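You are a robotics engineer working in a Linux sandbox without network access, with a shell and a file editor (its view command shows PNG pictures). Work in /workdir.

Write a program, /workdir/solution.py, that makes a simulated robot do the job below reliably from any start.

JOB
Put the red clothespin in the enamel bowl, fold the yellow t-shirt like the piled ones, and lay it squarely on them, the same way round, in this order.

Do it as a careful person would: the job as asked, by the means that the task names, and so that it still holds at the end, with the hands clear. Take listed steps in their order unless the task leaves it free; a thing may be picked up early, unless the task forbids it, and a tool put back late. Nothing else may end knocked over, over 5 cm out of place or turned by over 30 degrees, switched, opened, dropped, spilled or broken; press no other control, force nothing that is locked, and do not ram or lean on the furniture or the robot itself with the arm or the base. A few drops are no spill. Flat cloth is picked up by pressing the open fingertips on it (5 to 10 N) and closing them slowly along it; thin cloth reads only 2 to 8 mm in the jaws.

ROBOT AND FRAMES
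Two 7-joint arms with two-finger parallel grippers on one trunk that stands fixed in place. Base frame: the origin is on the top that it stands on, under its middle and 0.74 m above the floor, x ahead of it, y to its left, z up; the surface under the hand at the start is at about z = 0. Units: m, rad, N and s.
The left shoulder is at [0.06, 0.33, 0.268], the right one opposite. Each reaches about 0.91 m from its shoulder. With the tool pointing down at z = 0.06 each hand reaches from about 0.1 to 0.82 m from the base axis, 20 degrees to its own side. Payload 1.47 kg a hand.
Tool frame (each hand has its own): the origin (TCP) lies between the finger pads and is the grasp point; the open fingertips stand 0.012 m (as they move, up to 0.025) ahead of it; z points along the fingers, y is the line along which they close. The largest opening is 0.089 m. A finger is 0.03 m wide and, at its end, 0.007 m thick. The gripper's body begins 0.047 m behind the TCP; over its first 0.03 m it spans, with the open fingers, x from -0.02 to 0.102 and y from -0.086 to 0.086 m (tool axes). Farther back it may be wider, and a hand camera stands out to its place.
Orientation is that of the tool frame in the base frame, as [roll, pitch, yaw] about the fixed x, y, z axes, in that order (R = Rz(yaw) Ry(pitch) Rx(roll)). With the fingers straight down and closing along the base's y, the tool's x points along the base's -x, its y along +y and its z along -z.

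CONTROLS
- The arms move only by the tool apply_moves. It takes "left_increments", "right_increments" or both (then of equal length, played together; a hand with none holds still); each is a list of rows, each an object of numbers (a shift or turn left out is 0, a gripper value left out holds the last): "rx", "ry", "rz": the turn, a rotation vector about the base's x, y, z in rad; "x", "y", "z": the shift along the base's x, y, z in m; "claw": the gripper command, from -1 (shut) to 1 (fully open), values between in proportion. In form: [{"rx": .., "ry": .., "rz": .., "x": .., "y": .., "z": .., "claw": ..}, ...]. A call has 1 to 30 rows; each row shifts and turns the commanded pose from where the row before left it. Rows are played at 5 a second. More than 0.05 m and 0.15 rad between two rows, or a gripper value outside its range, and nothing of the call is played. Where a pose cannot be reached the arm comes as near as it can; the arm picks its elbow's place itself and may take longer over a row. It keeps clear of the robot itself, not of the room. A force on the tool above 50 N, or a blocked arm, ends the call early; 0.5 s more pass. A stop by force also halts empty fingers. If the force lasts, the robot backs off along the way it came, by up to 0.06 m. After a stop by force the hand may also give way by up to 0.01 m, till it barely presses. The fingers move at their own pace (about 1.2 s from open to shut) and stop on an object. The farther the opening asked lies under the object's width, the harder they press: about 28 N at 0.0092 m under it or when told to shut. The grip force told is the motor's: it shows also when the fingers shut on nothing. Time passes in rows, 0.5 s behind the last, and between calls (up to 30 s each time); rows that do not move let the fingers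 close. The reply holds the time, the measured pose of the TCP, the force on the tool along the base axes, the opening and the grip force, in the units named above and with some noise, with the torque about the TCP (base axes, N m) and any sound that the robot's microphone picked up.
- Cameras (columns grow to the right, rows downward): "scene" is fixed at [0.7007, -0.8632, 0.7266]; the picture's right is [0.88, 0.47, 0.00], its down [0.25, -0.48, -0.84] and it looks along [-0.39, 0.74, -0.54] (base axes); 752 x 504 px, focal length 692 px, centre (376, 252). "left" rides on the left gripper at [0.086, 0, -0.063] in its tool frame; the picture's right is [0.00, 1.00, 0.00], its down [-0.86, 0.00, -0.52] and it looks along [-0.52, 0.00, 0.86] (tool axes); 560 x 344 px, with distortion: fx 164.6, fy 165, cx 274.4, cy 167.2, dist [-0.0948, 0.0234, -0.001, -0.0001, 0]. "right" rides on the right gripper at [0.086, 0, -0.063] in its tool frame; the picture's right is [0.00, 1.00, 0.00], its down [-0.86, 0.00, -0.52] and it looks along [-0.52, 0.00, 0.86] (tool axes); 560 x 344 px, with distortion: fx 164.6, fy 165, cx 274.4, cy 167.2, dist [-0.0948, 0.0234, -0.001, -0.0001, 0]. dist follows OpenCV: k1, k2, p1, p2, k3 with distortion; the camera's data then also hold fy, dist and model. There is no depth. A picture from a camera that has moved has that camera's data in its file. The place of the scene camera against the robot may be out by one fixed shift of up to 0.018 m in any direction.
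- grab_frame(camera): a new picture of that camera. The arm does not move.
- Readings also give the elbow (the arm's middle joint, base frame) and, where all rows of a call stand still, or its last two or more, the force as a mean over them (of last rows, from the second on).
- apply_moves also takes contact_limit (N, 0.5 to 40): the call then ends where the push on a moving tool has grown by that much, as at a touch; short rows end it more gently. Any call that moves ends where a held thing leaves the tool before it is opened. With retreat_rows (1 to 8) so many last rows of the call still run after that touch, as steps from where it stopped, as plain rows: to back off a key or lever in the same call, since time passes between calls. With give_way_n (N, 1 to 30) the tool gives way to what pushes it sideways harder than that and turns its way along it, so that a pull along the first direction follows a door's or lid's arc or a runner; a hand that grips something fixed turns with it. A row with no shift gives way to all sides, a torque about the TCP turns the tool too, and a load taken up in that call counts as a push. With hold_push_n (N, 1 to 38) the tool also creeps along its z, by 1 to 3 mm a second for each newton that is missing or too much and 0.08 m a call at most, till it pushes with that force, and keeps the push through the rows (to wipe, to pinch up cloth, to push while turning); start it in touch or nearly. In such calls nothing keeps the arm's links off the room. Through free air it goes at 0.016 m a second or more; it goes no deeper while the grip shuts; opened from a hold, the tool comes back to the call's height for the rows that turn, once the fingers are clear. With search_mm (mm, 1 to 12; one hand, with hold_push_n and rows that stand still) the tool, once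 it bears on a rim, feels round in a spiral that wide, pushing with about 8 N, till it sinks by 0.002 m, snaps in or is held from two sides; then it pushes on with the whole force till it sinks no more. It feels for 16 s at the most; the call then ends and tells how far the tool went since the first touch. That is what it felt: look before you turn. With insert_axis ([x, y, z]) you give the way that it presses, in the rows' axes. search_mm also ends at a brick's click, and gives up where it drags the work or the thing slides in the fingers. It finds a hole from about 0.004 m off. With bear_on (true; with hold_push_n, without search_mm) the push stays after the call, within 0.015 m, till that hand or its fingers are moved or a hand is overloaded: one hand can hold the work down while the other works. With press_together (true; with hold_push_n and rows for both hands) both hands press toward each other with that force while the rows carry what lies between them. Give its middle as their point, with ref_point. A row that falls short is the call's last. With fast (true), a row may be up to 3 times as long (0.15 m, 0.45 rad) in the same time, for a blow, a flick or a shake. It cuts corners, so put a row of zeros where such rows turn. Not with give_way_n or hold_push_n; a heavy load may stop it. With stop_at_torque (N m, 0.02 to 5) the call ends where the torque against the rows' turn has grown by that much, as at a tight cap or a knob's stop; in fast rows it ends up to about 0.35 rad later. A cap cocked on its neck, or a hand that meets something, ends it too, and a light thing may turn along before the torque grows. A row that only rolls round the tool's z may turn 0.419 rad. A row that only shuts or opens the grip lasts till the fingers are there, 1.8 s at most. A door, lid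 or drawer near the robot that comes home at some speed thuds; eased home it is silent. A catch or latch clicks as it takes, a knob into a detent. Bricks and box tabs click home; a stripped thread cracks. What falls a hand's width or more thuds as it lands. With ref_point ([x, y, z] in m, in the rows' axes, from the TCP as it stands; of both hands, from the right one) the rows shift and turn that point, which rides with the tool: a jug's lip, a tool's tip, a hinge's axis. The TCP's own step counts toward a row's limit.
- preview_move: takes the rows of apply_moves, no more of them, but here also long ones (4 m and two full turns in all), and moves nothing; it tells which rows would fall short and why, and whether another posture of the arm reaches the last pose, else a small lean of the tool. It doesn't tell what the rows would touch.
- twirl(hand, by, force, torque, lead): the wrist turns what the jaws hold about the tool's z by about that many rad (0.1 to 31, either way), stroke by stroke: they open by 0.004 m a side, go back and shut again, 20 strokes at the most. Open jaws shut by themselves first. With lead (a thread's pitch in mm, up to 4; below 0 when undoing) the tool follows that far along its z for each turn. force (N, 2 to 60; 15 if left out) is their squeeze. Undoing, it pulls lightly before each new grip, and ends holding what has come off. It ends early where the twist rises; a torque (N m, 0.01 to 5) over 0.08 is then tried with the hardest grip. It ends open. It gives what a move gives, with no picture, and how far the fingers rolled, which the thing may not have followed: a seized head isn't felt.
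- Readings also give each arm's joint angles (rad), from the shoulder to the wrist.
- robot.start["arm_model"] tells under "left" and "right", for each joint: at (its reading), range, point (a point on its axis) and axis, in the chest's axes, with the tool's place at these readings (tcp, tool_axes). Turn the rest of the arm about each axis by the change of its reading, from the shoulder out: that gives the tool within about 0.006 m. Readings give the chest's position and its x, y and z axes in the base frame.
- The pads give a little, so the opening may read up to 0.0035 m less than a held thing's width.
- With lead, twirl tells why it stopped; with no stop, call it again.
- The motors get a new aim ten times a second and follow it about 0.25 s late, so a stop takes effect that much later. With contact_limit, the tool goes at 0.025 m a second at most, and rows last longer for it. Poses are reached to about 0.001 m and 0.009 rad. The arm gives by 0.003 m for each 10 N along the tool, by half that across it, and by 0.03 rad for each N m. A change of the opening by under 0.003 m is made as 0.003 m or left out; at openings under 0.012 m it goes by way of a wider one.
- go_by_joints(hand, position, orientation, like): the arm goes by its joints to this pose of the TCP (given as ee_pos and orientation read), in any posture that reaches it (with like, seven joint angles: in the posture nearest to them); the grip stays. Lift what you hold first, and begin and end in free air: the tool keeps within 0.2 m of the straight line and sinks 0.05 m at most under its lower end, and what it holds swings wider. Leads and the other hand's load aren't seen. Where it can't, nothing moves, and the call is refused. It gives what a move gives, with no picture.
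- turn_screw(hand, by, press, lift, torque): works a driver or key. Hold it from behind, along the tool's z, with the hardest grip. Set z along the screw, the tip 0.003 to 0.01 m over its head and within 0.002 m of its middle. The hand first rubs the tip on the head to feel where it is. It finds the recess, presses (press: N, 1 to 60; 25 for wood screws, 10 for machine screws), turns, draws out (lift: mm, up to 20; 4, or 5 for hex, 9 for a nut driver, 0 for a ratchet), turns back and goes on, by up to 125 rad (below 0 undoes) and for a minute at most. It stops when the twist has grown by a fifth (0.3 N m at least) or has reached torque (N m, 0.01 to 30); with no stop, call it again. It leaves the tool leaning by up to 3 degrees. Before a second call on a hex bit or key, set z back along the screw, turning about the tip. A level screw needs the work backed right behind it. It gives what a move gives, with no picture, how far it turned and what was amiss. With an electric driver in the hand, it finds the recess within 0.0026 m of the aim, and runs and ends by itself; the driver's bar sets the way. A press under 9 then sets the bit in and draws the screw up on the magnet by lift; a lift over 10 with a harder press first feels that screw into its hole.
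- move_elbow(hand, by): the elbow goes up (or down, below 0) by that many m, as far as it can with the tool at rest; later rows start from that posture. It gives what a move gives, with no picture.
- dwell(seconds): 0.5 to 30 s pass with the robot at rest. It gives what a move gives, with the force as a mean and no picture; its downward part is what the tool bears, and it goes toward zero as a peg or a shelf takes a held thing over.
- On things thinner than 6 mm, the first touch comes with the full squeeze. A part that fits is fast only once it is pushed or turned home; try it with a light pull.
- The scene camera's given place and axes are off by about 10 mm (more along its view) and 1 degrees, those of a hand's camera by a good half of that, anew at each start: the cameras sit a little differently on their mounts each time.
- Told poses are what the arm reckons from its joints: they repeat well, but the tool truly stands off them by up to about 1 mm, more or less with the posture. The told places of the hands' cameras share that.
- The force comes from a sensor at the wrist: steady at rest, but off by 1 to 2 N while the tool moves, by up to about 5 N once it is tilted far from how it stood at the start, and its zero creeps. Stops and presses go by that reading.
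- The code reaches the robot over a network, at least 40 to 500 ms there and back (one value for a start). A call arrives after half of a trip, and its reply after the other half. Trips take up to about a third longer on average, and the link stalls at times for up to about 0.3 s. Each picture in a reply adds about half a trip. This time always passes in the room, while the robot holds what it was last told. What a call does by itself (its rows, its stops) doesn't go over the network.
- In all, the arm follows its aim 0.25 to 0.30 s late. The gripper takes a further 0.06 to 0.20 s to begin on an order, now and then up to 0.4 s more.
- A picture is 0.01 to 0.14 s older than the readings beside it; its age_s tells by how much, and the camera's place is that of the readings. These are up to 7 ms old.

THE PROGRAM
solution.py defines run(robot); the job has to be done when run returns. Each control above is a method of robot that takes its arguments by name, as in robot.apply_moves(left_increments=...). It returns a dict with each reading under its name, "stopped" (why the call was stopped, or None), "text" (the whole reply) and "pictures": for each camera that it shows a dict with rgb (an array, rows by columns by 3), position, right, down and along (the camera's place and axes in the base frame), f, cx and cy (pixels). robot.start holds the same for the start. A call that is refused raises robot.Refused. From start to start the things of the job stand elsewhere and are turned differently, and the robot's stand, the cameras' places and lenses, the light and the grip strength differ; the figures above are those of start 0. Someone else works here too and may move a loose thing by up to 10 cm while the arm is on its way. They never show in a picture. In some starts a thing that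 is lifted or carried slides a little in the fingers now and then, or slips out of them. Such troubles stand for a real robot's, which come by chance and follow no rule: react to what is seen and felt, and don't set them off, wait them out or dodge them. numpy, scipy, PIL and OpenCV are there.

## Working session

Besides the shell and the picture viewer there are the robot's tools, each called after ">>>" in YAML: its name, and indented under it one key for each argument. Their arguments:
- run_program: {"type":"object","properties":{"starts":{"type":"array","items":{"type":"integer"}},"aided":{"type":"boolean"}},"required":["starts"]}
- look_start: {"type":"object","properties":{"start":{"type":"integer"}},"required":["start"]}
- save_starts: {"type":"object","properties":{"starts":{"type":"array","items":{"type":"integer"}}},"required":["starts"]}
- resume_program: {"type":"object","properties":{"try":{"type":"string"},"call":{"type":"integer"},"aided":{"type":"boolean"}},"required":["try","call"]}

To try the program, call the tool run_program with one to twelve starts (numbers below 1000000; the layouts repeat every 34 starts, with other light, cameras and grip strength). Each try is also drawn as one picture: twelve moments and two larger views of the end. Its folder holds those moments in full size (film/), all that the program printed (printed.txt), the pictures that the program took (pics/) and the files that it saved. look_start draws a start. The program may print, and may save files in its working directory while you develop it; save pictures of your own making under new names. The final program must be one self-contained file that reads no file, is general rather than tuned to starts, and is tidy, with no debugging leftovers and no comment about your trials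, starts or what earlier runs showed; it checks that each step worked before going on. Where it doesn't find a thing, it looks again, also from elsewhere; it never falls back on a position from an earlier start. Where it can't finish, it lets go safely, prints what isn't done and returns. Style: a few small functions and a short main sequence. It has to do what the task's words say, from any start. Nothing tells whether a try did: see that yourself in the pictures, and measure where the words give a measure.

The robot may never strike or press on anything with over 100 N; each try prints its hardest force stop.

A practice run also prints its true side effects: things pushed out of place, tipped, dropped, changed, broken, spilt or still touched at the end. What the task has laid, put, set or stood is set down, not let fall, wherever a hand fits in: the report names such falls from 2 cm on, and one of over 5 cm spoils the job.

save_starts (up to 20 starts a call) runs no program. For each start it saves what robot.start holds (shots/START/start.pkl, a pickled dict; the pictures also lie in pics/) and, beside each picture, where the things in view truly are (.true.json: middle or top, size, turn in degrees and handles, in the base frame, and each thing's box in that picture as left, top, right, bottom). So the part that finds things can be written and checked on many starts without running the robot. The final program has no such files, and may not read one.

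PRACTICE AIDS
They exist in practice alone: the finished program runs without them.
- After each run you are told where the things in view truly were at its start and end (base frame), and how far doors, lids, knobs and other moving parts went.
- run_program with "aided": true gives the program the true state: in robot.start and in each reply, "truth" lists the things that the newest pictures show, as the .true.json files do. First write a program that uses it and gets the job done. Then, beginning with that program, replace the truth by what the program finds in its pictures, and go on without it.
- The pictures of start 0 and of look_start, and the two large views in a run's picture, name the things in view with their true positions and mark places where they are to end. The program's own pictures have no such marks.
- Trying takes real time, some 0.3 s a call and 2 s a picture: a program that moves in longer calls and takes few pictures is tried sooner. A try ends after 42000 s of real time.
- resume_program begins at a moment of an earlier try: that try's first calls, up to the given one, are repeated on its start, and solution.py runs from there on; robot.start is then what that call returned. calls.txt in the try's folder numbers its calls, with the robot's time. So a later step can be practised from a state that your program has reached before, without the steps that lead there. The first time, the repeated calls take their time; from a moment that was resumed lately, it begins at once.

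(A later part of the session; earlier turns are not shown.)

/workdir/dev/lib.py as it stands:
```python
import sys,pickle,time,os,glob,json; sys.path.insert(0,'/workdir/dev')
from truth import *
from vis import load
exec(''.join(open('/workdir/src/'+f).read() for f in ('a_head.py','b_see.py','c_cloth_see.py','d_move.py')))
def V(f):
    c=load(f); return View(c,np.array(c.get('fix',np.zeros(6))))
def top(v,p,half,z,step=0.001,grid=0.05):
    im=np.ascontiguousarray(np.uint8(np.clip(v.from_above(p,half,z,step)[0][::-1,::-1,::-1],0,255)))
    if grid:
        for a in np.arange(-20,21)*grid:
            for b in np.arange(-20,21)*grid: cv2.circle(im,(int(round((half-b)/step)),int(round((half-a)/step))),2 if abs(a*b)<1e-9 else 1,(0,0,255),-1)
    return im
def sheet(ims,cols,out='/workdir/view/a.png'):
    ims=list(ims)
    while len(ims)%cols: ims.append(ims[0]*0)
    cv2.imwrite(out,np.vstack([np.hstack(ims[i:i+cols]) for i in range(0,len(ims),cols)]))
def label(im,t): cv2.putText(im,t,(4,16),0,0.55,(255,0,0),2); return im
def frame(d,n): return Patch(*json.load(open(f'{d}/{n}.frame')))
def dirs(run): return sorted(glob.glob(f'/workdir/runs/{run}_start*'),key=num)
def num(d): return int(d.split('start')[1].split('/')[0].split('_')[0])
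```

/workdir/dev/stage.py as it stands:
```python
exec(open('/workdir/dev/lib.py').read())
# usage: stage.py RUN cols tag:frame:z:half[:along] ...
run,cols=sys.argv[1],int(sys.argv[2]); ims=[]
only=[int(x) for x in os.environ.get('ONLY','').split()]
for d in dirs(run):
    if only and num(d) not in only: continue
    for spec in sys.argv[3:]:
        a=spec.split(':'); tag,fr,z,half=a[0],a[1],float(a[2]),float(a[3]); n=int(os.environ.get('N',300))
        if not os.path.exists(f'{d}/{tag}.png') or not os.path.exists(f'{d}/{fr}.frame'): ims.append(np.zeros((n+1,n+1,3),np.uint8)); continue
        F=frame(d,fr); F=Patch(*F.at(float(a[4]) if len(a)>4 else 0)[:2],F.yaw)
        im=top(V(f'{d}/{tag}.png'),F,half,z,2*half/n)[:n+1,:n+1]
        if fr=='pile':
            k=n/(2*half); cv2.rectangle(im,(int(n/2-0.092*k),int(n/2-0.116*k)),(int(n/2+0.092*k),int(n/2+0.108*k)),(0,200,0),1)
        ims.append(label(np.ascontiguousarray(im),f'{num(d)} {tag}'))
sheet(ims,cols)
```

>>> run_program:
  starts: [0,12,23,15,3,5,6,8,10,17,25,32]
  aided: true

```text
start 0: the program ran to its end; ended at 137 s after 83 calls; force stops 0; side effects: none; picture: runs/015_start0/film.png
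truly, at the start (base frame, m): red clothespin middle [0.172, 0.15, 0.008], turned -156.0 degrees; enamel bowl middle [0.337, 0.245, 0.025], turned -138.0 degrees; yellow t-shirt middle [0.467, -0.192, 0.002], its own corners (two of the hem, then the upper outer ends) [[0.426, -0.475, 0.002], [0.186, -0.243, 0.002], [0.365, 0.066, 0.003], [0.728, -0.285, 0.003]], the middle of its top edge [0.608, -0.046, 0.002], 100% lying open; blue clothespin middle [0.345, 0.236, 0.012], turned -130.0 degrees; green clothespin middle [0.329, 0.253, 0.012], turned 38.0 degrees
truly, at the end (base frame, m): red clothespin middle [0.333, 0.242, 0.028], turned -52.0 degrees; enamel bowl middle [0.337, 0.245, 0.025], turned -138.0 degrees; yellow t-shirt middle [0.745, -0.506, 0.056], its own corners (two of the hem, then the upper outer ends) [[0.741, -0.415, 0.052], [0.837, -0.471, 0.049], [0.712, -0.461, 0.069], [0.792, -0.489, 0.057]], the middle of its top edge [0.798, -0.389, 0.048], 27% lying open; folded blue t-shirt middle [0.77, -0.472, 0.031], turned -29.0 degrees; folded green t-shirt middle [0.779, -0.462, 0.01], turned -31.0 degrees; wicker hamper middle [1.013, -0.33, 0.06], turned -45.0 degrees; green clothespin middle [0.329, 0.253, 0.012], turned 38.0 degrees; blue clothespin middle [0.345, 0.236, 0.012], turned -130.0 degrees
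end [-19   5 217 174] 4 smooth [-21   4 220 174] 4 spread [-19   8 224 176] 6 3275

start 12: the program ran to its end; ended at 128 s after 74 calls; force stops 0; side effects: none; picture: runs/015_start12/film.png
truly, at the start (base frame, m): red clothespin middle [0.215, 0.127, 0.008], turned 52.0 degrees; enamel bowl middle [0.172, -0.045, 0.025], turned 68.0 degrees; yellow t-shirt middle [0.51, -0.163, 0.002], its own corners (two of the hem, then the upper outer ends) [[0.465, -0.445, 0.002], [0.229, -0.211, 0.002], [0.411, 0.096, 0.003], [0.77, -0.259, 0.003]], the middle of its top edge [0.653, -0.019, 0.002], 100% lying open; green clothespin middle [0.184, -0.05, 0.012], turned -116.0 degrees; blue clothespin middle [0.161, -0.041, 0.012], turned 76.0 degrees
truly, at the end (base frame, m): red clothespin middle [0.174, -0.047, 0.028], turned 156.0 degrees; enamel bowl middle [0.172, -0.045, 0.025], turned 68.0 degrees; yellow t-shirt middle [0.724, -0.531, 0.059], its own corners (two of the hem, then the upper outer ends) [[0.694, -0.45, 0.043], [0.735, -0.526, 0.056], [0.756, -0.506, 0.062], [0.755, -0.508, 0.056]], the middle of its top edge [0.781, -0.418, 0.057], 25% lying open; folded blue t-shirt middle [0.749, -0.492, 0.031], turned -29.0 degrees; folded green t-shirt middle [0.758, -0.482, 0.01], turned -31.0 degrees
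end [-21   6 217 172] 1 smooth [-24   5 217 169] 0 EXC Refused('it found no way there; nothing moved')

start 23: the program ran to its end; ended at 154 s after 85 calls; force stops 0; side effects: none; picture: runs/015_start23/film.png
truly, at the start (base frame, m): red clothespin middle [0.167, -0.077, 0.008], turned 160.0 degrees; enamel bowl middle [0.241, 0.155, 0.025], turned -98.0 degrees; yellow t-shirt middle [0.475, -0.195, 0.002], its own corners (two of the hem, then the upper outer ends) [[0.428, -0.477, 0.002], [0.194, -0.24, 0.002], [0.379, 0.065, 0.003], [0.735, -0.293, 0.003]], the middle of its top edge [0.619, -0.052, 0.002], 100% lying open; blue clothespin middle [0.252, 0.153, 0.012], turned -90.0 degrees; green clothespin middle [0.229, 0.157, 0.012], turned 78.0 degrees; folded blue t-shirt middle [0.685, -0.475, 0.031], turned -76.0 degrees; folded green t-shirt middle [0.692, -0.478, 0.01], turned -79.0 degrees
truly, at the end (base frame, m): red clothespin middle [0.244, 0.155, 0.028], turned -13.0 degrees; enamel bowl middle [0.241, 0.155, 0.025], turned -98.0 degrees; yellow t-shirt middle [0.626, -0.488, 0.055], its own corners (two of the hem, then the upper outer ends) [[0.692, -0.406, 0.049], [0.618, -0.486, 0.052], [0.665, -0.499, 0.055], [0.672, -0.499, 0.045]], the middle of its top edge [0.759, -0.462, 0.052], 27% lying open; folded blue t-shirt middle [0.685, -0.475, 0.031], turned -76.0 degrees; folded green t-shirt middle [0.692, -0.478, 0.01], turned -79.0 degrees; wicker hamper middle [1.013, -0.33, 0.06], turned -45.0 degrees; blue clothespin middle [0.252, 0.153, 0.012], turned -90.0 degrees; green clothespin middle [0.229, 0.157, 0.012], turned 78.0 degrees
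end [-10  -4 204 171] 0 smooth [-29  -1 219 169] 0 spread [-28   2 218 170] 1 3787

start 15: the program ran to its end; ended at 162 s after 80 calls; force stops 0; side effects: none; picture: runs/015_start15/film.png
truly, at the start (base frame, m): red clothespin middle [0.197, 0.077, 0.008], turned -71.0 degrees; enamel bowl middle [0.322, 0.204, 0.025], turned -117.0 degrees; yellow t-shirt middle [0.484, -0.153, 0.002], its own corners (two of the hem, then the upper outer ends) [[0.438, -0.434, 0.002], [0.202, -0.199, 0.002], [0.387, 0.107, 0.003], [0.743, -0.25, 0.003]], the middle of its top edge [0.627, -0.009, 0.002], 100% lying open; blue clothespin middle [0.333, 0.199, 0.012], turned -109.0 degrees; green clothespin middle [0.312, 0.21, 0.012], turned 59.0 degrees
truly, at the end (base frame, m): red clothespin middle [0.323, 0.209, 0.028], turned -34.0 degrees; enamel bowl middle [0.322, 0.204, 0.025], turned -117.0 degrees; yellow t-shirt middle [0.681, -0.497, 0.056], its own corners (two of the hem, then the upper outer ends) [[0.76, -0.413, 0.048], [0.77, -0.518, 0.047], [0.7, -0.493, 0.054], [0.712, -0.517, 0.046]], the middle of its top edge [0.793, -0.45, 0.047], 27% lying open; folded blue t-shirt middle [0.719, -0.487, 0.031], turned -74.0 degrees; folded green t-shirt middle [0.726, -0.49, 0.01], turned -76.0 degrees; wicker hamper middle [1.013, -0.33, 0.06], turned -45.0 degrees; green clothespin middle [0.312, 0.21, 0.012], turned 59.0 degrees; blue clothespin middle [0.333, 0.199, 0.012], turned -109.0 degrees
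end [  2   4 193 178] 6 smooth [-18   3 211 181] 6 spread [-18   3 212 183] 5 3745

start 3: the program ran to its end; ended at 156 s after 87 calls; force stops 0; side effects: none; picture: runs/015_start3/film.png
truly, at the start (base frame, m): red clothespin middle [0.13, 0.105, 0.008], turned 12.0 degrees; enamel bowl middle [0.416, 0.168, 0.025], turned 100.0 degrees; yellow t-shirt middle [0.419, -0.236, 0.002], its own corners (two of the hem, then the upper outer ends) [[0.181, -0.394, 0.002], [0.194, -0.061, 0.002], [0.543, 0.011, 0.003], [0.524, -0.493, 0.003]], the middle of its top edge [0.622, -0.244, 0.002], 100% lying open; blue clothespin middle [0.404, 0.166, 0.012], turned 108.0 degrees; green clothespin middle [0.427, 0.17, 0.012], turned -84.0 degrees
truly, at the end (base frame, m): red clothespin middle [0.413, 0.164, 0.028], turned 9.0 degrees; enamel bowl middle [0.416, 0.168, 0.025], turned 100.0 degrees; yellow t-shirt middle [0.202, -0.673, 0.055], its own corners (two of the hem, then the upper outer ends) [[0.244, -0.551, 0.043], [0.264, -0.681, 0.044], [0.226, -0.683, 0.057], [0.223, -0.692, 0.054]], the middle of its top edge [0.315, -0.617, 0.052], 28% lying open; folded blue t-shirt middle [0.249, -0.647, 0.031], turned -63.0 degrees; folded green t-shirt middle [0.262, -0.653, 0.01], turned -66.0 degrees; wicker hamper middle [0.633, -0.75, 0.06], turned -90.0 degrees
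end [-12  -1 217 181] 0 smooth [-25   4 208 181] 7 spread [-25   3 207 182] 6 3538

start 5: the program ran to its end; ended at 135 s after 79 calls; force stops 0; side effects: none; picture: runs/015_start5/film.png
truly, at the start (base frame, m): red clothespin middle [0.309, 0.223, 0.008], turned -106.0 degrees; enamel bowl middle [0.451, 0.196, 0.025], turned 34.0 degrees; yellow t-shirt middle [0.387, -0.156, 0.002], its own corners (two of the hem, then the upper outer ends) [[0.15, -0.315, 0.002], [0.161, 0.018, 0.002], [0.51, 0.092, 0.003], [0.494, -0.412, 0.003]], the middle of its top edge [0.59, -0.163, 0.002], 100% lying open; blue clothespin middle [0.444, 0.206, 0.012], turned 42.0 degrees; green clothespin middle [0.457, 0.186, 0.012], turned -150.0 degrees
truly, at the end (base frame, m): red clothespin middle [0.447, 0.192, 0.028], turned -62.0 degrees; enamel bowl middle [0.451, 0.196, 0.025], turned 34.0 degrees; yellow t-shirt middle [0.305, -0.651, 0.053], its own corners (two of the hem, then the upper outer ends) [[0.364, -0.555, 0.043], [0.383, -0.706, 0.054], [0.338, -0.675, 0.053], [0.321, -0.673, 0.05]], the middle of its top edge [0.431, -0.625, 0.058], 29% lying open; folded blue t-shirt middle [0.354, -0.631, 0.031], turned -72.0 degrees; folded green t-shirt middle [0.367, -0.631, 0.01], turned -75.0 degrees; wicker hamper middle [0.633, -0.7, 0.06], turned -90.0 degrees
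end [-17  -7 219 185] 0 smooth [-24  -8 216 184] -5 spread [-24  -7 214 186] -3 3229

start 6: the program ran to its end; ended at 158 s after 86 calls; force stops 0; side effects: none; picture: runs/015_start6/film.png
truly, at the start (base frame, m): red clothespin middle [0.049, 0.111, 0.008], turned -111.0 degrees; enamel bowl middle [0.425, 0.279, 0.025], turned 1.0 degrees; yellow t-shirt middle [0.361, -0.081, 0.002], its own corners (two of the hem, then the upper outer ends) [[0.125, -0.241, 0.002], [0.135, 0.092, 0.002], [0.483, 0.168, 0.003], [0.468, -0.337, 0.003]], the middle of its top edge [0.564, -0.087, 0.002], 100% lying open; blue clothespin middle [0.424, 0.291, 0.012], turned 9.0 degrees; green clothespin middle [0.425, 0.267, 0.012], turned 177.0 degrees
truly, at the end (base frame, m): red clothespin middle [0.429, 0.271, 0.028], turned 87.0 degrees; enamel bowl middle [0.425, 0.279, 0.025], turned 1.0 degrees; yellow t-shirt middle [0.204, -0.562, 0.057], its own corners (two of the hem, then the upper outer ends) [[0.266, -0.476, 0.045], [0.176, -0.573, 0.055], [0.244, -0.564, 0.061], [0.245, -0.584, 0.062]], the middle of its top edge [0.319, -0.514, 0.052], 27% lying open; folded blue t-shirt middle [0.242, -0.55, 0.031], turned -67.0 degrees; folded green t-shirt middle [0.255, -0.553, 0.01], turned -69.0 degrees; wicker hamper middle [0.583, -0.6, 0.06], turned -90.0 degrees
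end [ -6  -4 206 179] -1 smooth [-19   2 213 177] 3 spread [-18   5 217 181] 3 3597

start 8: the program ran to its end; ended at 155 s after 87 calls; force stops 0; side effects: none; picture: runs/015_start8/film.png
truly, at the start (base frame, m): red clothespin middle [0.298, 0.06, 0.008], turned 136.0 degrees; enamel bowl middle [0.366, 0.363, 0.025], turned 109.0 degrees; yellow t-shirt middle [0.413, -0.206, 0.002], its own corners (two of the hem, then the upper outer ends) [[0.193, -0.387, 0.002], [0.171, -0.055, 0.002], [0.51, 0.054, 0.003], [0.545, -0.45, 0.003]], the middle of its top edge [0.615, -0.192, 0.002], 100% lying open; blue clothespin middle [0.355, 0.359, 0.012], turned 117.0 degrees; green clothespin middle [0.378, 0.367, 0.012], turned -75.0 degrees
truly, at the end (base frame, m): red clothespin middle [0.365, 0.361, 0.028], turned -158.0 degrees; enamel bowl middle [0.366, 0.363, 0.025], turned 109.0 degrees; yellow t-shirt middle [0.243, -0.654, 0.052], its own corners (two of the hem, then the upper outer ends) [[0.284, -0.569, 0.044], [0.283, -0.671, 0.05], [0.279, -0.659, 0.053], [0.274, -0.668, 0.05]], the middle of its top edge [0.359, -0.602, 0.057], 28% lying open; folded blue t-shirt middle [0.292, -0.624, 0.031], turned -62.0 degrees; folded green t-shirt middle [0.305, -0.63, 0.01], turned -65.0 degrees; wicker hamper middle [0.633, -0.7, 0.06], turned -90.0 degrees
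end [-23  -3 223 179] 3 smooth [-27  -2 206 176] 2 spread [-27  -3 206 177] 0 3489

start 10: the program ran to its end; ended at 179 s after 87 calls; force stops 0; side effects: none; picture: runs/015_start10/film.png
truly, at the start (base frame, m): red clothespin middle [0.145, 0.207, 0.008], turned -177.0 degrees; enamel bowl middle [0.5, 0.143, 0.025], turned -88.0 degrees; yellow t-shirt middle [0.431, -0.179, 0.002], its own corners (two of the hem, then the upper outer ends) [[0.162, -0.274, 0.002], [0.255, 0.045, 0.002], [0.611, 0.032, 0.003], [0.471, -0.453, 0.003]], the middle of its top edge [0.626, -0.235, 0.002], 100% lying open; green clothespin middle [0.488, 0.142, 0.012], turned 88.0 degrees; blue clothespin middle [0.512, 0.143, 0.012], turned -80.0 degrees
truly, at the end (base frame, m): red clothespin middle [0.499, 0.143, 0.028], turned 179.0 degrees; enamel bowl middle [0.5, 0.143, 0.025], turned -88.0 degrees; yellow t-shirt middle [0.28, -0.619, 0.056], its own corners (two of the hem, then the upper outer ends) [[0.371, -0.585, 0.052], [0.282, -0.637, 0.052], [0.308, -0.63, 0.054], [0.295, -0.644, 0.047]], the middle of its top edge [0.398, -0.672, 0.064], 27% lying open; folded blue t-shirt middle [0.329, -0.64, 0.031], turned -117.0 degrees; folded green t-shirt middle [0.333, -0.647, 0.01], turned -119.0 degrees; wicker hamper middle [0.633, -0.7, 0.06], turned -90.0 degrees
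end [-21   7 223 177] 11 smooth [-28   3 229 175] 5 spread [-29   2 228 176] 4 3726

start 17: the program ran to its end; ended at 161 s after 86 calls; force stops 0; side effects: none; picture: runs/015_start17/film.png
truly, at the start (base frame, m): red clothespin middle [0.326, 0.204, 0.008], turned 105.0 degrees; enamel bowl middle [0.465, 0.169, 0.025], turned -129.0 degrees; yellow t-shirt middle [0.397, -0.205, 0.002], its own corners (two of the hem, then the upper outer ends) [[0.161, -0.365, 0.002], [0.171, -0.032, 0.002], [0.519, 0.044, 0.003], [0.504, -0.461, 0.003]], the middle of its top edge [0.6, -0.211, 0.002], 100% lying open; green clothespin middle [0.455, 0.177, 0.012], turned 47.0 degrees; blue clothespin middle [0.474, 0.161, 0.012], turned -121.0 degrees
truly, at the end (base frame, m): red clothespin middle [0.469, 0.172, 0.028], turned 137.0 degrees; enamel bowl middle [0.465, 0.169, 0.025], turned -129.0 degrees; yellow t-shirt middle [0.165, -0.559, 0.046], its own corners (two of the hem, then the upper outer ends) [[0.22, -0.506, 0.054], [0.261, -0.608, 0.046], [0.181, -0.563, 0.062], [0.174, -0.585, 0.063]], the middle of its top edge [0.269, -0.534, 0.05], 25% lying open; folded blue t-shirt middle [0.253, -0.546, 0.031], turned -82.0 degrees; folded green t-shirt middle [0.266, -0.548, 0.01], turned -85.0 degrees; wicker hamper middle [0.633, -0.7, 0.06], turned -90.0 degrees
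end [  2   6 173 189] 9 smooth [-54   2 169 187] 4 spread [-55   2 168 188] 7 3789

start 25: the program ran to its end; ended at 150 s after 88 calls; force stops 0; side effects: none; picture: runs/015_start25/film.png
truly, at the start (base frame, m): red clothespin middle [0.307, -0.06, 0.008], turned 7.0 degrees; enamel bowl middle [0.504, 0.168, 0.025], turned 28.0 degrees; yellow t-shirt middle [0.429, -0.305, 0.002], its own corners (two of the hem, then the upper outer ends) [[0.185, -0.452, 0.002], [0.212, -0.12, 0.002], [0.564, -0.062, 0.003], [0.523, -0.565, 0.003]], the middle of its top edge [0.631, -0.321, 0.002], 100% lying open; green clothespin middle [0.509, 0.157, 0.012], turned -156.0 degrees; blue clothespin middle [0.498, 0.178, 0.012], turned 36.0 degrees
truly, at the end (base frame, m): red clothespin middle [0.504, 0.165, 0.028], turned 90.0 degrees; enamel bowl middle [0.504, 0.168, 0.025], turned 28.0 degrees; yellow t-shirt middle [0.25, -0.647, 0.049], its own corners (two of the hem, then the upper outer ends) [[0.338, -0.612, 0.054], [0.297, -0.72, 0.05], [0.274, -0.662, 0.054], [0.262, -0.682, 0.057]], the middle of its top edge [0.354, -0.699, 0.043], 25% lying open; folded blue t-shirt middle [0.316, -0.675, 0.031], turned -110.0 degrees; folded green t-shirt middle [0.322, -0.683, 0.01], turned -112.0 degrees; wicker hamper middle [0.633, -0.8, 0.06], turned -90.0 degrees
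end [ -9   4 181 175] 0 smooth [-41   4 182 180] -1 spread [-41   5 181 181] 0 3565

start 32: the program ran to its end; ended at 131 s after 74 calls; force stops 0; side effects: red clothespin is still touched; picture: runs/015_start32/film.png
truly, at the start (base frame, m): red clothespin middle [0.277, 0.337, 0.008], turned -8.0 degrees; enamel bowl middle [0.474, 0.224, 0.025], turned -128.0 degrees; yellow t-shirt middle [0.418, -0.17, 0.002], its own corners (two of the hem, then the upper outer ends) [[0.189, -0.34, 0.002], [0.184, -0.007, 0.002], [0.529, 0.084, 0.003], [0.537, -0.42, 0.003]], the middle of its top edge [0.621, -0.167, 0.002], 100% lying open; green clothespin middle [0.465, 0.231, 0.012], turned 48.0 degrees; blue clothespin middle [0.484, 0.217, 0.012], turned -120.0 degrees
truly, at the end (base frame, m): red clothespin middle [0.252, 0.204, 0.427], turned -124.0 degrees; enamel bowl middle [0.474, 0.224, 0.025], turned -128.0 degrees; yellow t-shirt middle [0.298, -0.63, 0.053], its own corners (two of the hem, then the upper outer ends) [[0.362, -0.523, 0.05], [0.383, -0.642, 0.048], [0.321, -0.615, 0.056], [0.333, -0.644, 0.061]], the middle of its top edge [0.404, -0.584, 0.052], 27% lying open; folded blue t-shirt middle [0.346, -0.608, 0.031], turned -65.0 degrees; folded green t-shirt middle [0.359, -0.612, 0.01], turned -67.0 degrees; wicker hamper middle [0.633, -0.65, 0.06], turned -90.0 degrees
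PIN Refused('it found no way there; nothing moved')
end [-25   1 212 173] 1 smooth [-31   1 198 173] 0 spread [-30   3 200 179] 1 3855
```

```bash
cd /workdir; N=240 python3 dev/stage.py 015 8 pack:strip2:0.012:0.16:0.33 end:pile:0.056:0.16:-0.02 smooth:pile:0.056:0.16:-0.02 spread:pile:0.056:0.16:-0.02; grep -B3 -A1 REFUSED runs/015_start32/log.txt runs/015_start12/log.txt runs/014_start2/log.txt | cut -c1-230; grep -c blocked runs/015*/log.txt | grep -v ":0"
```

```text
runs/015_start32/log.txt-[13.3 52] L play 1 {} tip=[0.282 0.345 0.001] z=[ 0.  0. -1.] f=[-0.1, -0.1, 0.4] gap=0.0148 g=27.5 q=[-0.1 -0.4 -0.   3.1 -0.   0.4 -0.2] 
runs/015_start32/log.txt-[15.0 59] L play 5 {} tip=[0.281 0.345 0.14 ] z=[ 0.  0. -1.] f=[0.0, 0.0, -0.3] gap=0.0148 g=26.9 q=[-0.1 -0.9 -0.   2.9 -0.   1.1 -0.2] 
runs/015_start32/log.txt-pic p04 left
runs/015_start32/log.txt:REFUSED [-0.36  0.01  0.14] [ 0.  0. -1.] [0. 1. 0.]
runs/015_start32/log.txt-[16.4 70] L play 1 {} tip=[0.282 0.345 0.151] z=[ 0.  0. -1.] f=[-0.1, 0.4, -0.3] gap=0.0148 g=27.0 q=[-0.1 -0.9 -0.   2.9 -0.   1.2 -0.2] 
--
runs/015_start12/log.txt-[125.9 3535] R fly tip=[ 0.72  -0.489  0.236] z=[ 0.51 -0.12 -0.85] f=[-0.1, 0.0, -0.4] gap=0.0887 g=0.0 q=[-0.2  0.3 -0.   1.8  0.   0.5 -0. ] 
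runs/015_start12/log.txt-pic smooth right
runs/015_start12/log.txt-smooth P(0.732 -0.515 1.108 0.217 0.169)
runs/015_start12/log.txt:REFUSED [ 0.759 -0.461  0.149] [ 0.  0. -1.] [0.446 0.895 0.   ]
runs/015_start12/log.txt-[127.9 3543] R fly tip=[ 0.451 -0.413  0.268] z=[ 0.01  0.   -1.  ] f=[0.5, 0.0, 0.0] gap=0.0887 g=0.0 q=[-0.2 -0.3 -0.   2.1  0.   1.3 -0. ] 
--
runs/014_start2/log.txt-[11.6 45] L play 1 {} tip=[0.09  0.057 0.01 ] z=[-0.48 -0.   -0.88] f=[0.1, -0.2, 0.0] gap=0.0149 g=28.3 q=[ 1.  -0.   0.1  2.8  0.7  0.8 -2.9] 
runs/014_start2/log.txt-[13.2 51] L play 5 {} tip=[0.161 0.058 0.141] z=[-0.48 -0.   -0.88] f=[0.0, -0.2, -0.4] gap=0.0149 g=27.9 q=[ 0.9 -0.3  0.   2.5  0.4  1.2 -2.8] 
runs/014_start2/log.txt-pic p04 left
runs/014_start2/log.txt:REFUSED [0.325 0.213 0.14 ] [ 0.209  0.209 -0.955] [0.882 0.382 0.276]
runs/014_start2/log.txt-[17.6 73] L fly tip=[0.265 0.111 0.268] z=[ 0.  0. -1.] f=[-0.2, -0.2, -0.2] gap=0.0149 g=27.4 q=[ 0.8 -0.6  0.   2.4 -0.   1.4  0. ] 
```

View /workdir/view/a.png

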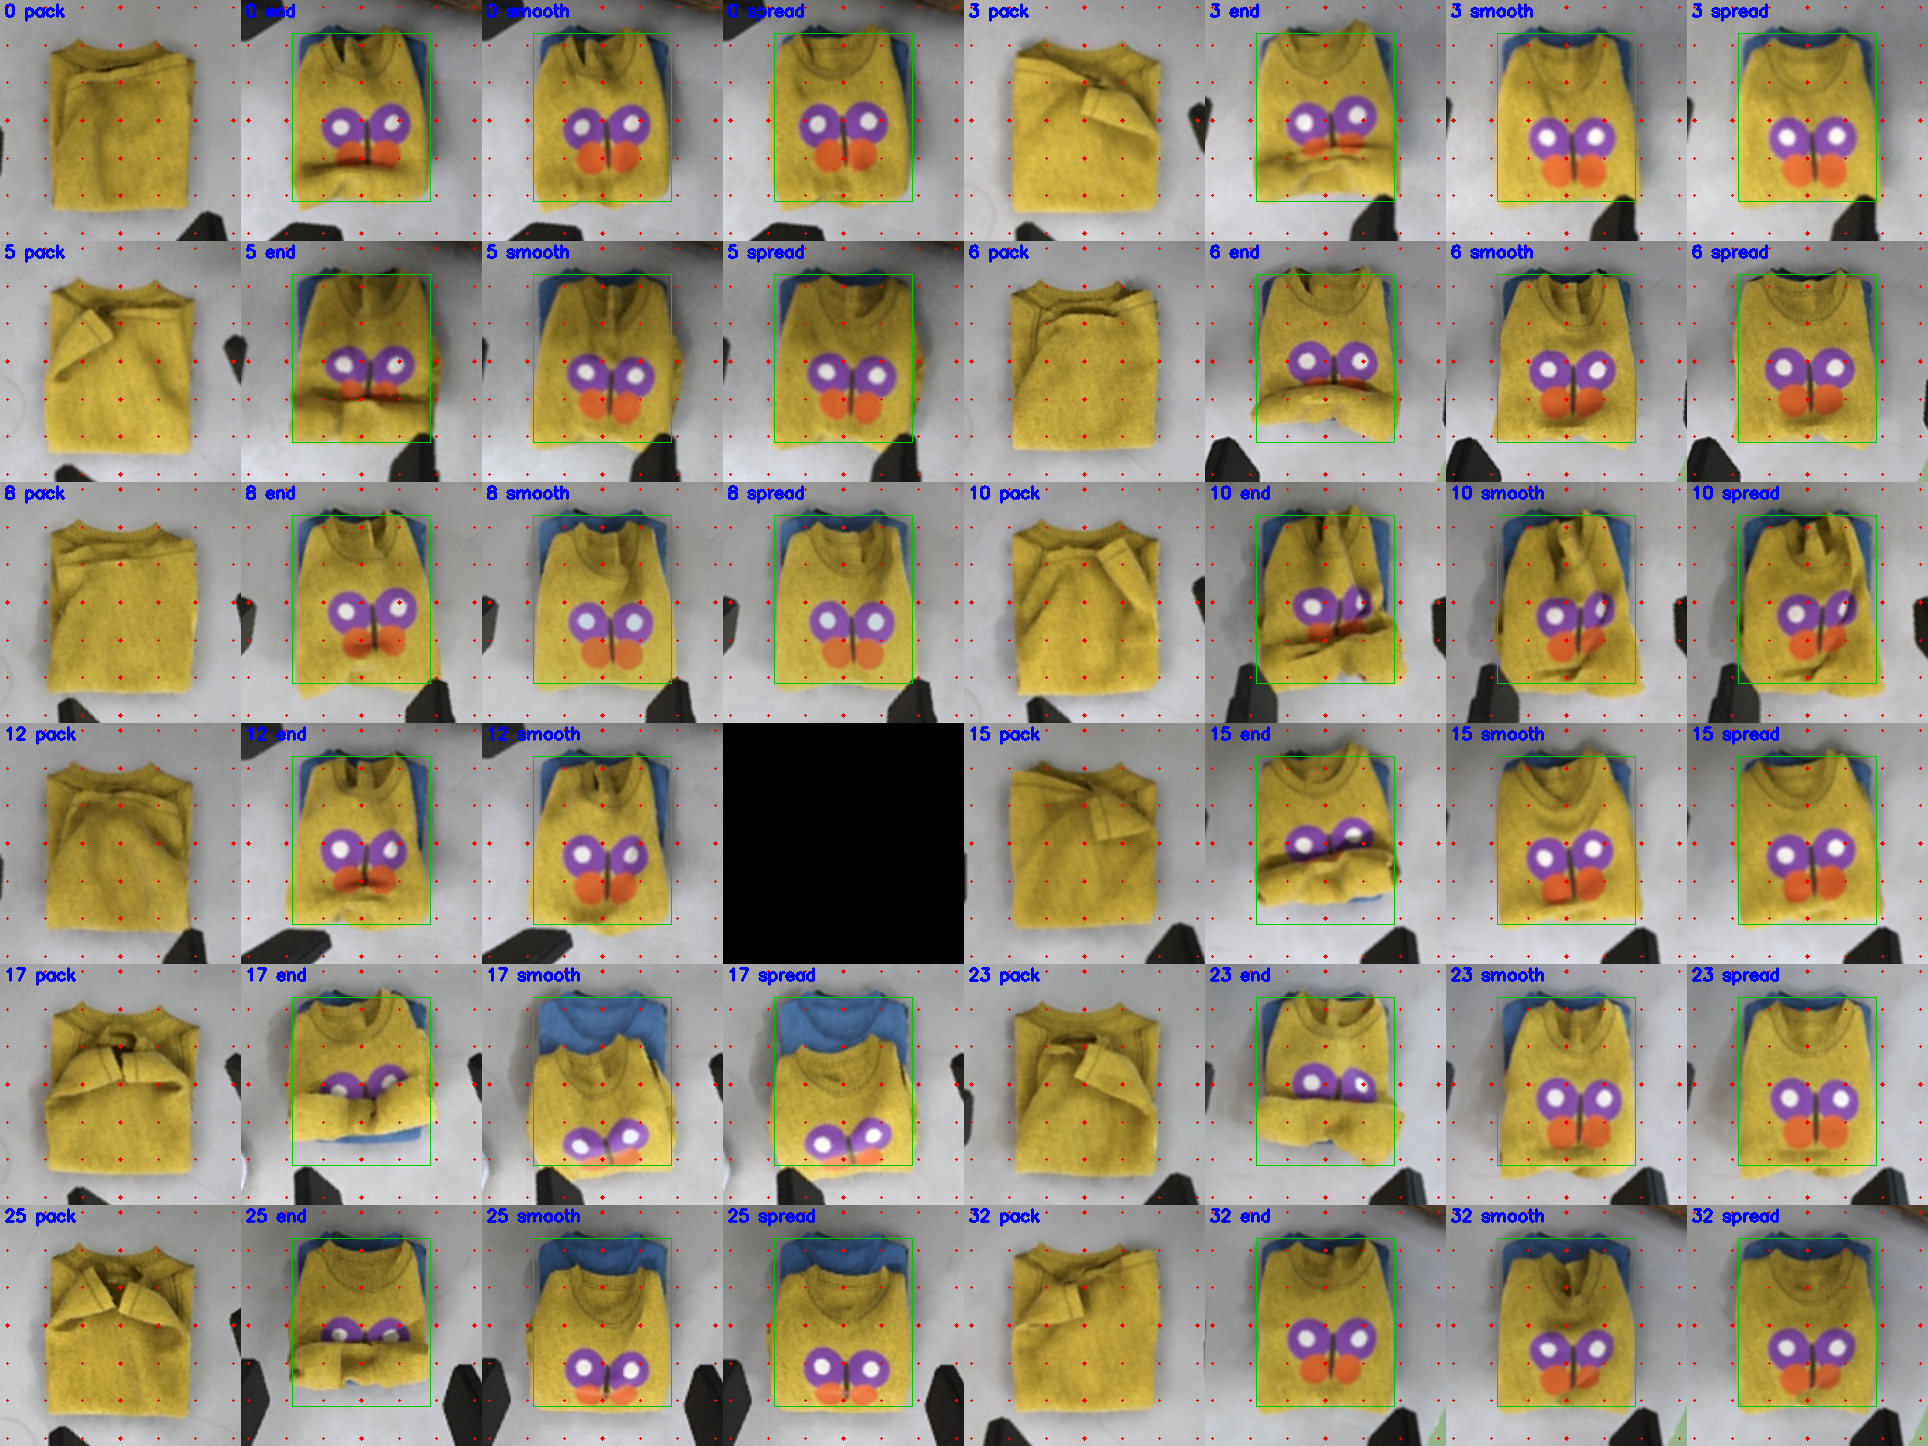

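```bash
cd /workdir; ls; ls src dev runs | head -80; wc -l src/*.py; cat src/a_head.py src/b_see.py
```

```text
dev
pics
runs
shots
solution.py
src
start0
view
dev:
base.py
centres.py
e1.py
e2.py
e3.py
e4.py
e5.py
e6.py
kin.py
lib.py
mk.sh
mock.py
mock_cloth.py
mont.py
piles.json
sheet.py
stage.py
t_hang.py
t_pile.py
t_pin.py
t_reach.py
t_shirt.py
t_tmpl.py
tops.py
truth.py
vis.py

runs:
002_start1
004_start19
005_start9
006_start1
006_start32
006_start4
006_start9
007_start1
007_start17
007_start21
007_start27
007_start3
007_start32
007_start4
007_start5
007_start6
007_start7
007_start8
007_start9
008_start0
008_start1
008_start13
008_start14
008_start15
008_start18
008_start2
008_start20
008_start23
008_start4
008_start7
008_start9
009_start1
009_start22
009_start24
009_start26
010_start10
010_start11
010_start16
010_start2
010_start20
010_start22
010_start24
010_start26
010_start28
010_start29
010_start31
010_start6
011_start11
011_start16
011_start2
011_start20
   68 src/a_head.py
   94 src/b_see.py
  100 src/c_cloth_see.py
  167 src/d_move.py
  102 src/e_pin.py
  232 src/f_cloth.py
    5 src/v_var.py
   24 src/y_dev.py
   36 src/z_exp.py
   18 src/z_pin_only.py
  846 total
"""Put the red clothespin in the bowl, fold the yellow t-shirt and lay it on the pile.

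The shirt lies face down.  Its sides are folded in and its hem is brought up to the collar; the
packet is then lifted by its fold, turned round and laid over on the pile, so that it ends face up.
"""
from collections import namedtuple

import cv2
import numpy as np
from scipy.optimize import least_squares
from scipy.spatial.transform import Rotation

PI = np.pi
UP = np.array([0.0, 0.0, 1.0])

# The gripper (m).
FULL_OPENING = 0.089
TIP_AHEAD = 0.025                       # fingertips ahead of the TCP, when nearly shut
WRIST_BEHIND = 0.272                    # wrist behind the fingertips
CAMERA_IN_TOOL = np.array([0.086, 0.0, -0.063])
CAMERA_PITCH = 0.544                    # the tool's pitch at which its camera looks straight down
GRIPPER_CORNERS = np.array([(x, side * y, z) for side in (-1, 0, 1) for x, y, z in
                            [(0.0, 0.075, -0.08), (-0.04, 0.06, -0.12), (0.04, 0.06, -0.12), (0.11, 0.02, -0.09)]])
POST_PLATE = (-0.1, 0.05)               # the trunk's post carries a plate from here to there along x

# The things (m).  The shirt's outline is given along (hem to neck) and across (to the left).
BOWL_RADIUS, BOWL_HEIGHT = 0.071, 0.05
PILE_TOP, PILE_EDGE = 0.042, 0.03       # heights of its top and of its rounded edge
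HALF_SHIRT = [(-0.001, 0.166), (0.264, 0.166), (0.248, 0.205), (0.34, 0.261), (0.395, 0.168),
              (0.437, 0.064), (0.447, 0.055), (0.433, 0.021)]
SHIRT_OUTLINE = np.array(HALF_SHIRT + [(u, -v) for u, v in HALF_SHIRT[::-1]], np.float32)


class Trouble(Exception):
    """A step could not be done."""


def turn(axis, angle):
    return Rotation.from_rotvec(np.multiply(axis, angle)).as_matrix()


def heading(angle):
    return np.array([np.cos(angle), np.sin(angle), 0.0])


def bearing(vector):
    return np.arctan2(vector[1], vector[0])


def wrapped(angle, period=2 * PI):
    return (angle + period / 2) % period - period / 2


def down(yaw, pitch=0.0):
    """The tool pointing down, its camera looking toward yaw; pitch raises the camera's side."""
    return turn(UP, yaw) @ turn([0, 1, 0], pitch) @ np.diag([-1.0, 1.0, -1.0])


class Patch(namedtuple("Patch", "x y yaw length width", defaults=(0.0, 0.0))):
    """A place on the table with a direction, and the size of what lies there."""

    def at(self, along=0.0, across=0.0, z=0.0):
        return np.array([self.x, self.y, 0.0]) + turn(UP, self.yaw) @ [along, across, z]

    def local(self, points):
        return (np.asarray(points)[..., :2] - self[:2]) @ turn(UP, self.yaw)[:2, :2]


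# ---------------------------------------------------------------------------------- seeing

class View:
    """A picture, balanced to the grey of the table, with its camera."""

    def __init__(self, picture, mount_error=np.zeros(6)):
        rgb = picture["rgb"].astype(np.float32)
        grey = (np.ptp(rgb, axis=2) < 0.25 * rgb.max(2)) & (rgb.max(2) > 80)
        self.rgb = rgb * (170 / np.median(rgb[grey], axis=0)) if grey.sum() > 2000 else rgb
        self.lens = np.array([[picture["f"], 0, picture["cx"]],
                              [0, picture.get("fy", picture["f"]), picture["cy"]], [0, 0, 1.0]])
        self.dist = np.array(picture.get("dist", np.zeros(5)), float)
        self.told = (np.array(picture["position"]),
                     np.array([picture[k] for k in ("right", "down", "along")]).T)
        self.correct(mount_error)

    def correct(self, mount_error):
        place, axes = self.told
        self.place, self.axes = place + axes @ mount_error[:3], axes @ turn(mount_error[3:], 1)

    def on_level(self, pixels, z):
        """Where the pixels' rays meet the level z, as rows of (x, y)."""
        flat = cv2.undistortPoints(np.float64(pixels).reshape(-1, 1, 2), self.lens, self.dist)[:, 0]
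        rays = np.c_[flat, np.ones(len(flat))] @ self.axes.T
        reach = (z - self.place[2]) / np.minimum(rays[:, 2:], -1e-3)
        return self.place[:2] + reach * rays[:, :2]

    def from_above(self, patch, half, z, step=0.002):
        """The level z round a patch as a square picture (rows run along it), and its grid."""
        ticks = np.arange(-half, half + step / 2, step)
        grid = np.stack(np.meshgrid(ticks, ticks, indexing="ij"), -1)
        points = patch.at(z=z) + grid @ turn(UP, patch.yaw)[:, :2].T
        x, y, depth = np.moveaxis((points - self.place) @ self.axes, -1, 0)
        x, y = x / np.maximum(depth, 1e-3), y / np.maximum(depth, 1e-3)
        r2 = np.minimum(x * x + y * y, 20)
        bulge = 1 + self.dist[0] * r2 + self.dist[1] * r2 ** 2
        column, row = (np.float32(v * bulge * k[i] + k[2]) for i, (v, k) in enumerate(zip((x, y), self.lens)))
        return cv2.remap(self.rgb, column, row, cv2.INTER_LINEAR), points[..., :2]


def coloured(rgb, name):
    """Which pixels have this colour."""
    hue_from, hue_to, saturation, value = {
        "red": (-22, 12, 0.33, 45), "yellow": (40, 66, 0.45, 60),
        "green": (100, 150, 0.5, 35), "blue": (195, 240, 0.3, 55)}[name]
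    h, s, v = np.moveaxis(cv2.cvtColor(np.float32(rgb), cv2.COLOR_RGB2HSV), -1, 0)
    return ((h - hue_from) % 360 < hue_to - hue_from) & (s > saturation) & (v > value)


def blobs(mask, least=12):
    """The connected parts of a mask, largest first."""
    count, labels, stats, _ = cv2.connectedComponentsWithStats(np.uint8(mask))
    order = 1 + np.argsort(-stats[1:, cv2.CC_STAT_AREA])
    return [labels == i for i in order[:20] if stats[i, cv2.CC_STAT_AREA] >= least]


def spread_of(points):
    """The patch that has the middle and the spread of these points; its yaw is the long way."""
    variances, axes = np.linalg.eigh(np.cov(points.T))
    return Patch(*points.mean(0), bearing(axes[:, 1]), *np.sqrt(12 * np.abs(variances[::-1])))


TABLE = Patch(0.4, -0.1, 0.0)
TABLE_HALF = 0.76


def find_pin(view):
    """The red clothespin, or None."""
    rgb, points = view.from_above(TABLE, TABLE_HALF, 0.012)
    red = cv2.morphologyEx(np.uint8(coloured(rgb, "red")), cv2.MORPH_CLOSE, np.ones((3, 3)))
    for blob in blobs(red, 100):
        pin = spread_of(points[blob])
        if 0.06 < pin.length < 0.125 and 0.008 < pin.width < min(0.045, 0.6 * pin.length):
            return pin
    return None


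def find_bowl(view):
    """The bowl, known by its blue rim, or None.  Its yaw is that of the green pin in it."""
    rgb, points = view.from_above(TABLE, TABLE_HALF, BOWL_HEIGHT)
    blueness = (rgb[..., 2] - rgb[..., :2].mean(-1)) / (rgb.mean(-1) + 40)
    line = np.clip(cv2.morphologyEx(blueness, cv2.MORPH_TOPHAT, np.ones((9, 9))), 0, 0.2)
    radius = np.hypot(*np.mgrid[-44:45, -44:45]) * 0.002
    rim = np.abs(radius - BOWL_RADIUS) < 0.003
    beside = np.abs(np.abs(radius - BOWL_RADIUS) - 0.012) < 0.003
    score = cv2.filter2D(line, -1, rim / rim.sum() - beside / beside.sum())
    middle = points[np.unravel_index(score.argmax(), score.shape)]
    green = coloured(rgb, "green") & (np.linalg.norm(points - middle, axis=-1) < BOWL_RADIUS)
    find_bowl.score = score.max() #DEV
    if score.max() < 0.035:
        return None
    return Patch(*middle, spread_of(points[green]).yaw if green.sum() > 30 else 0.0)
```

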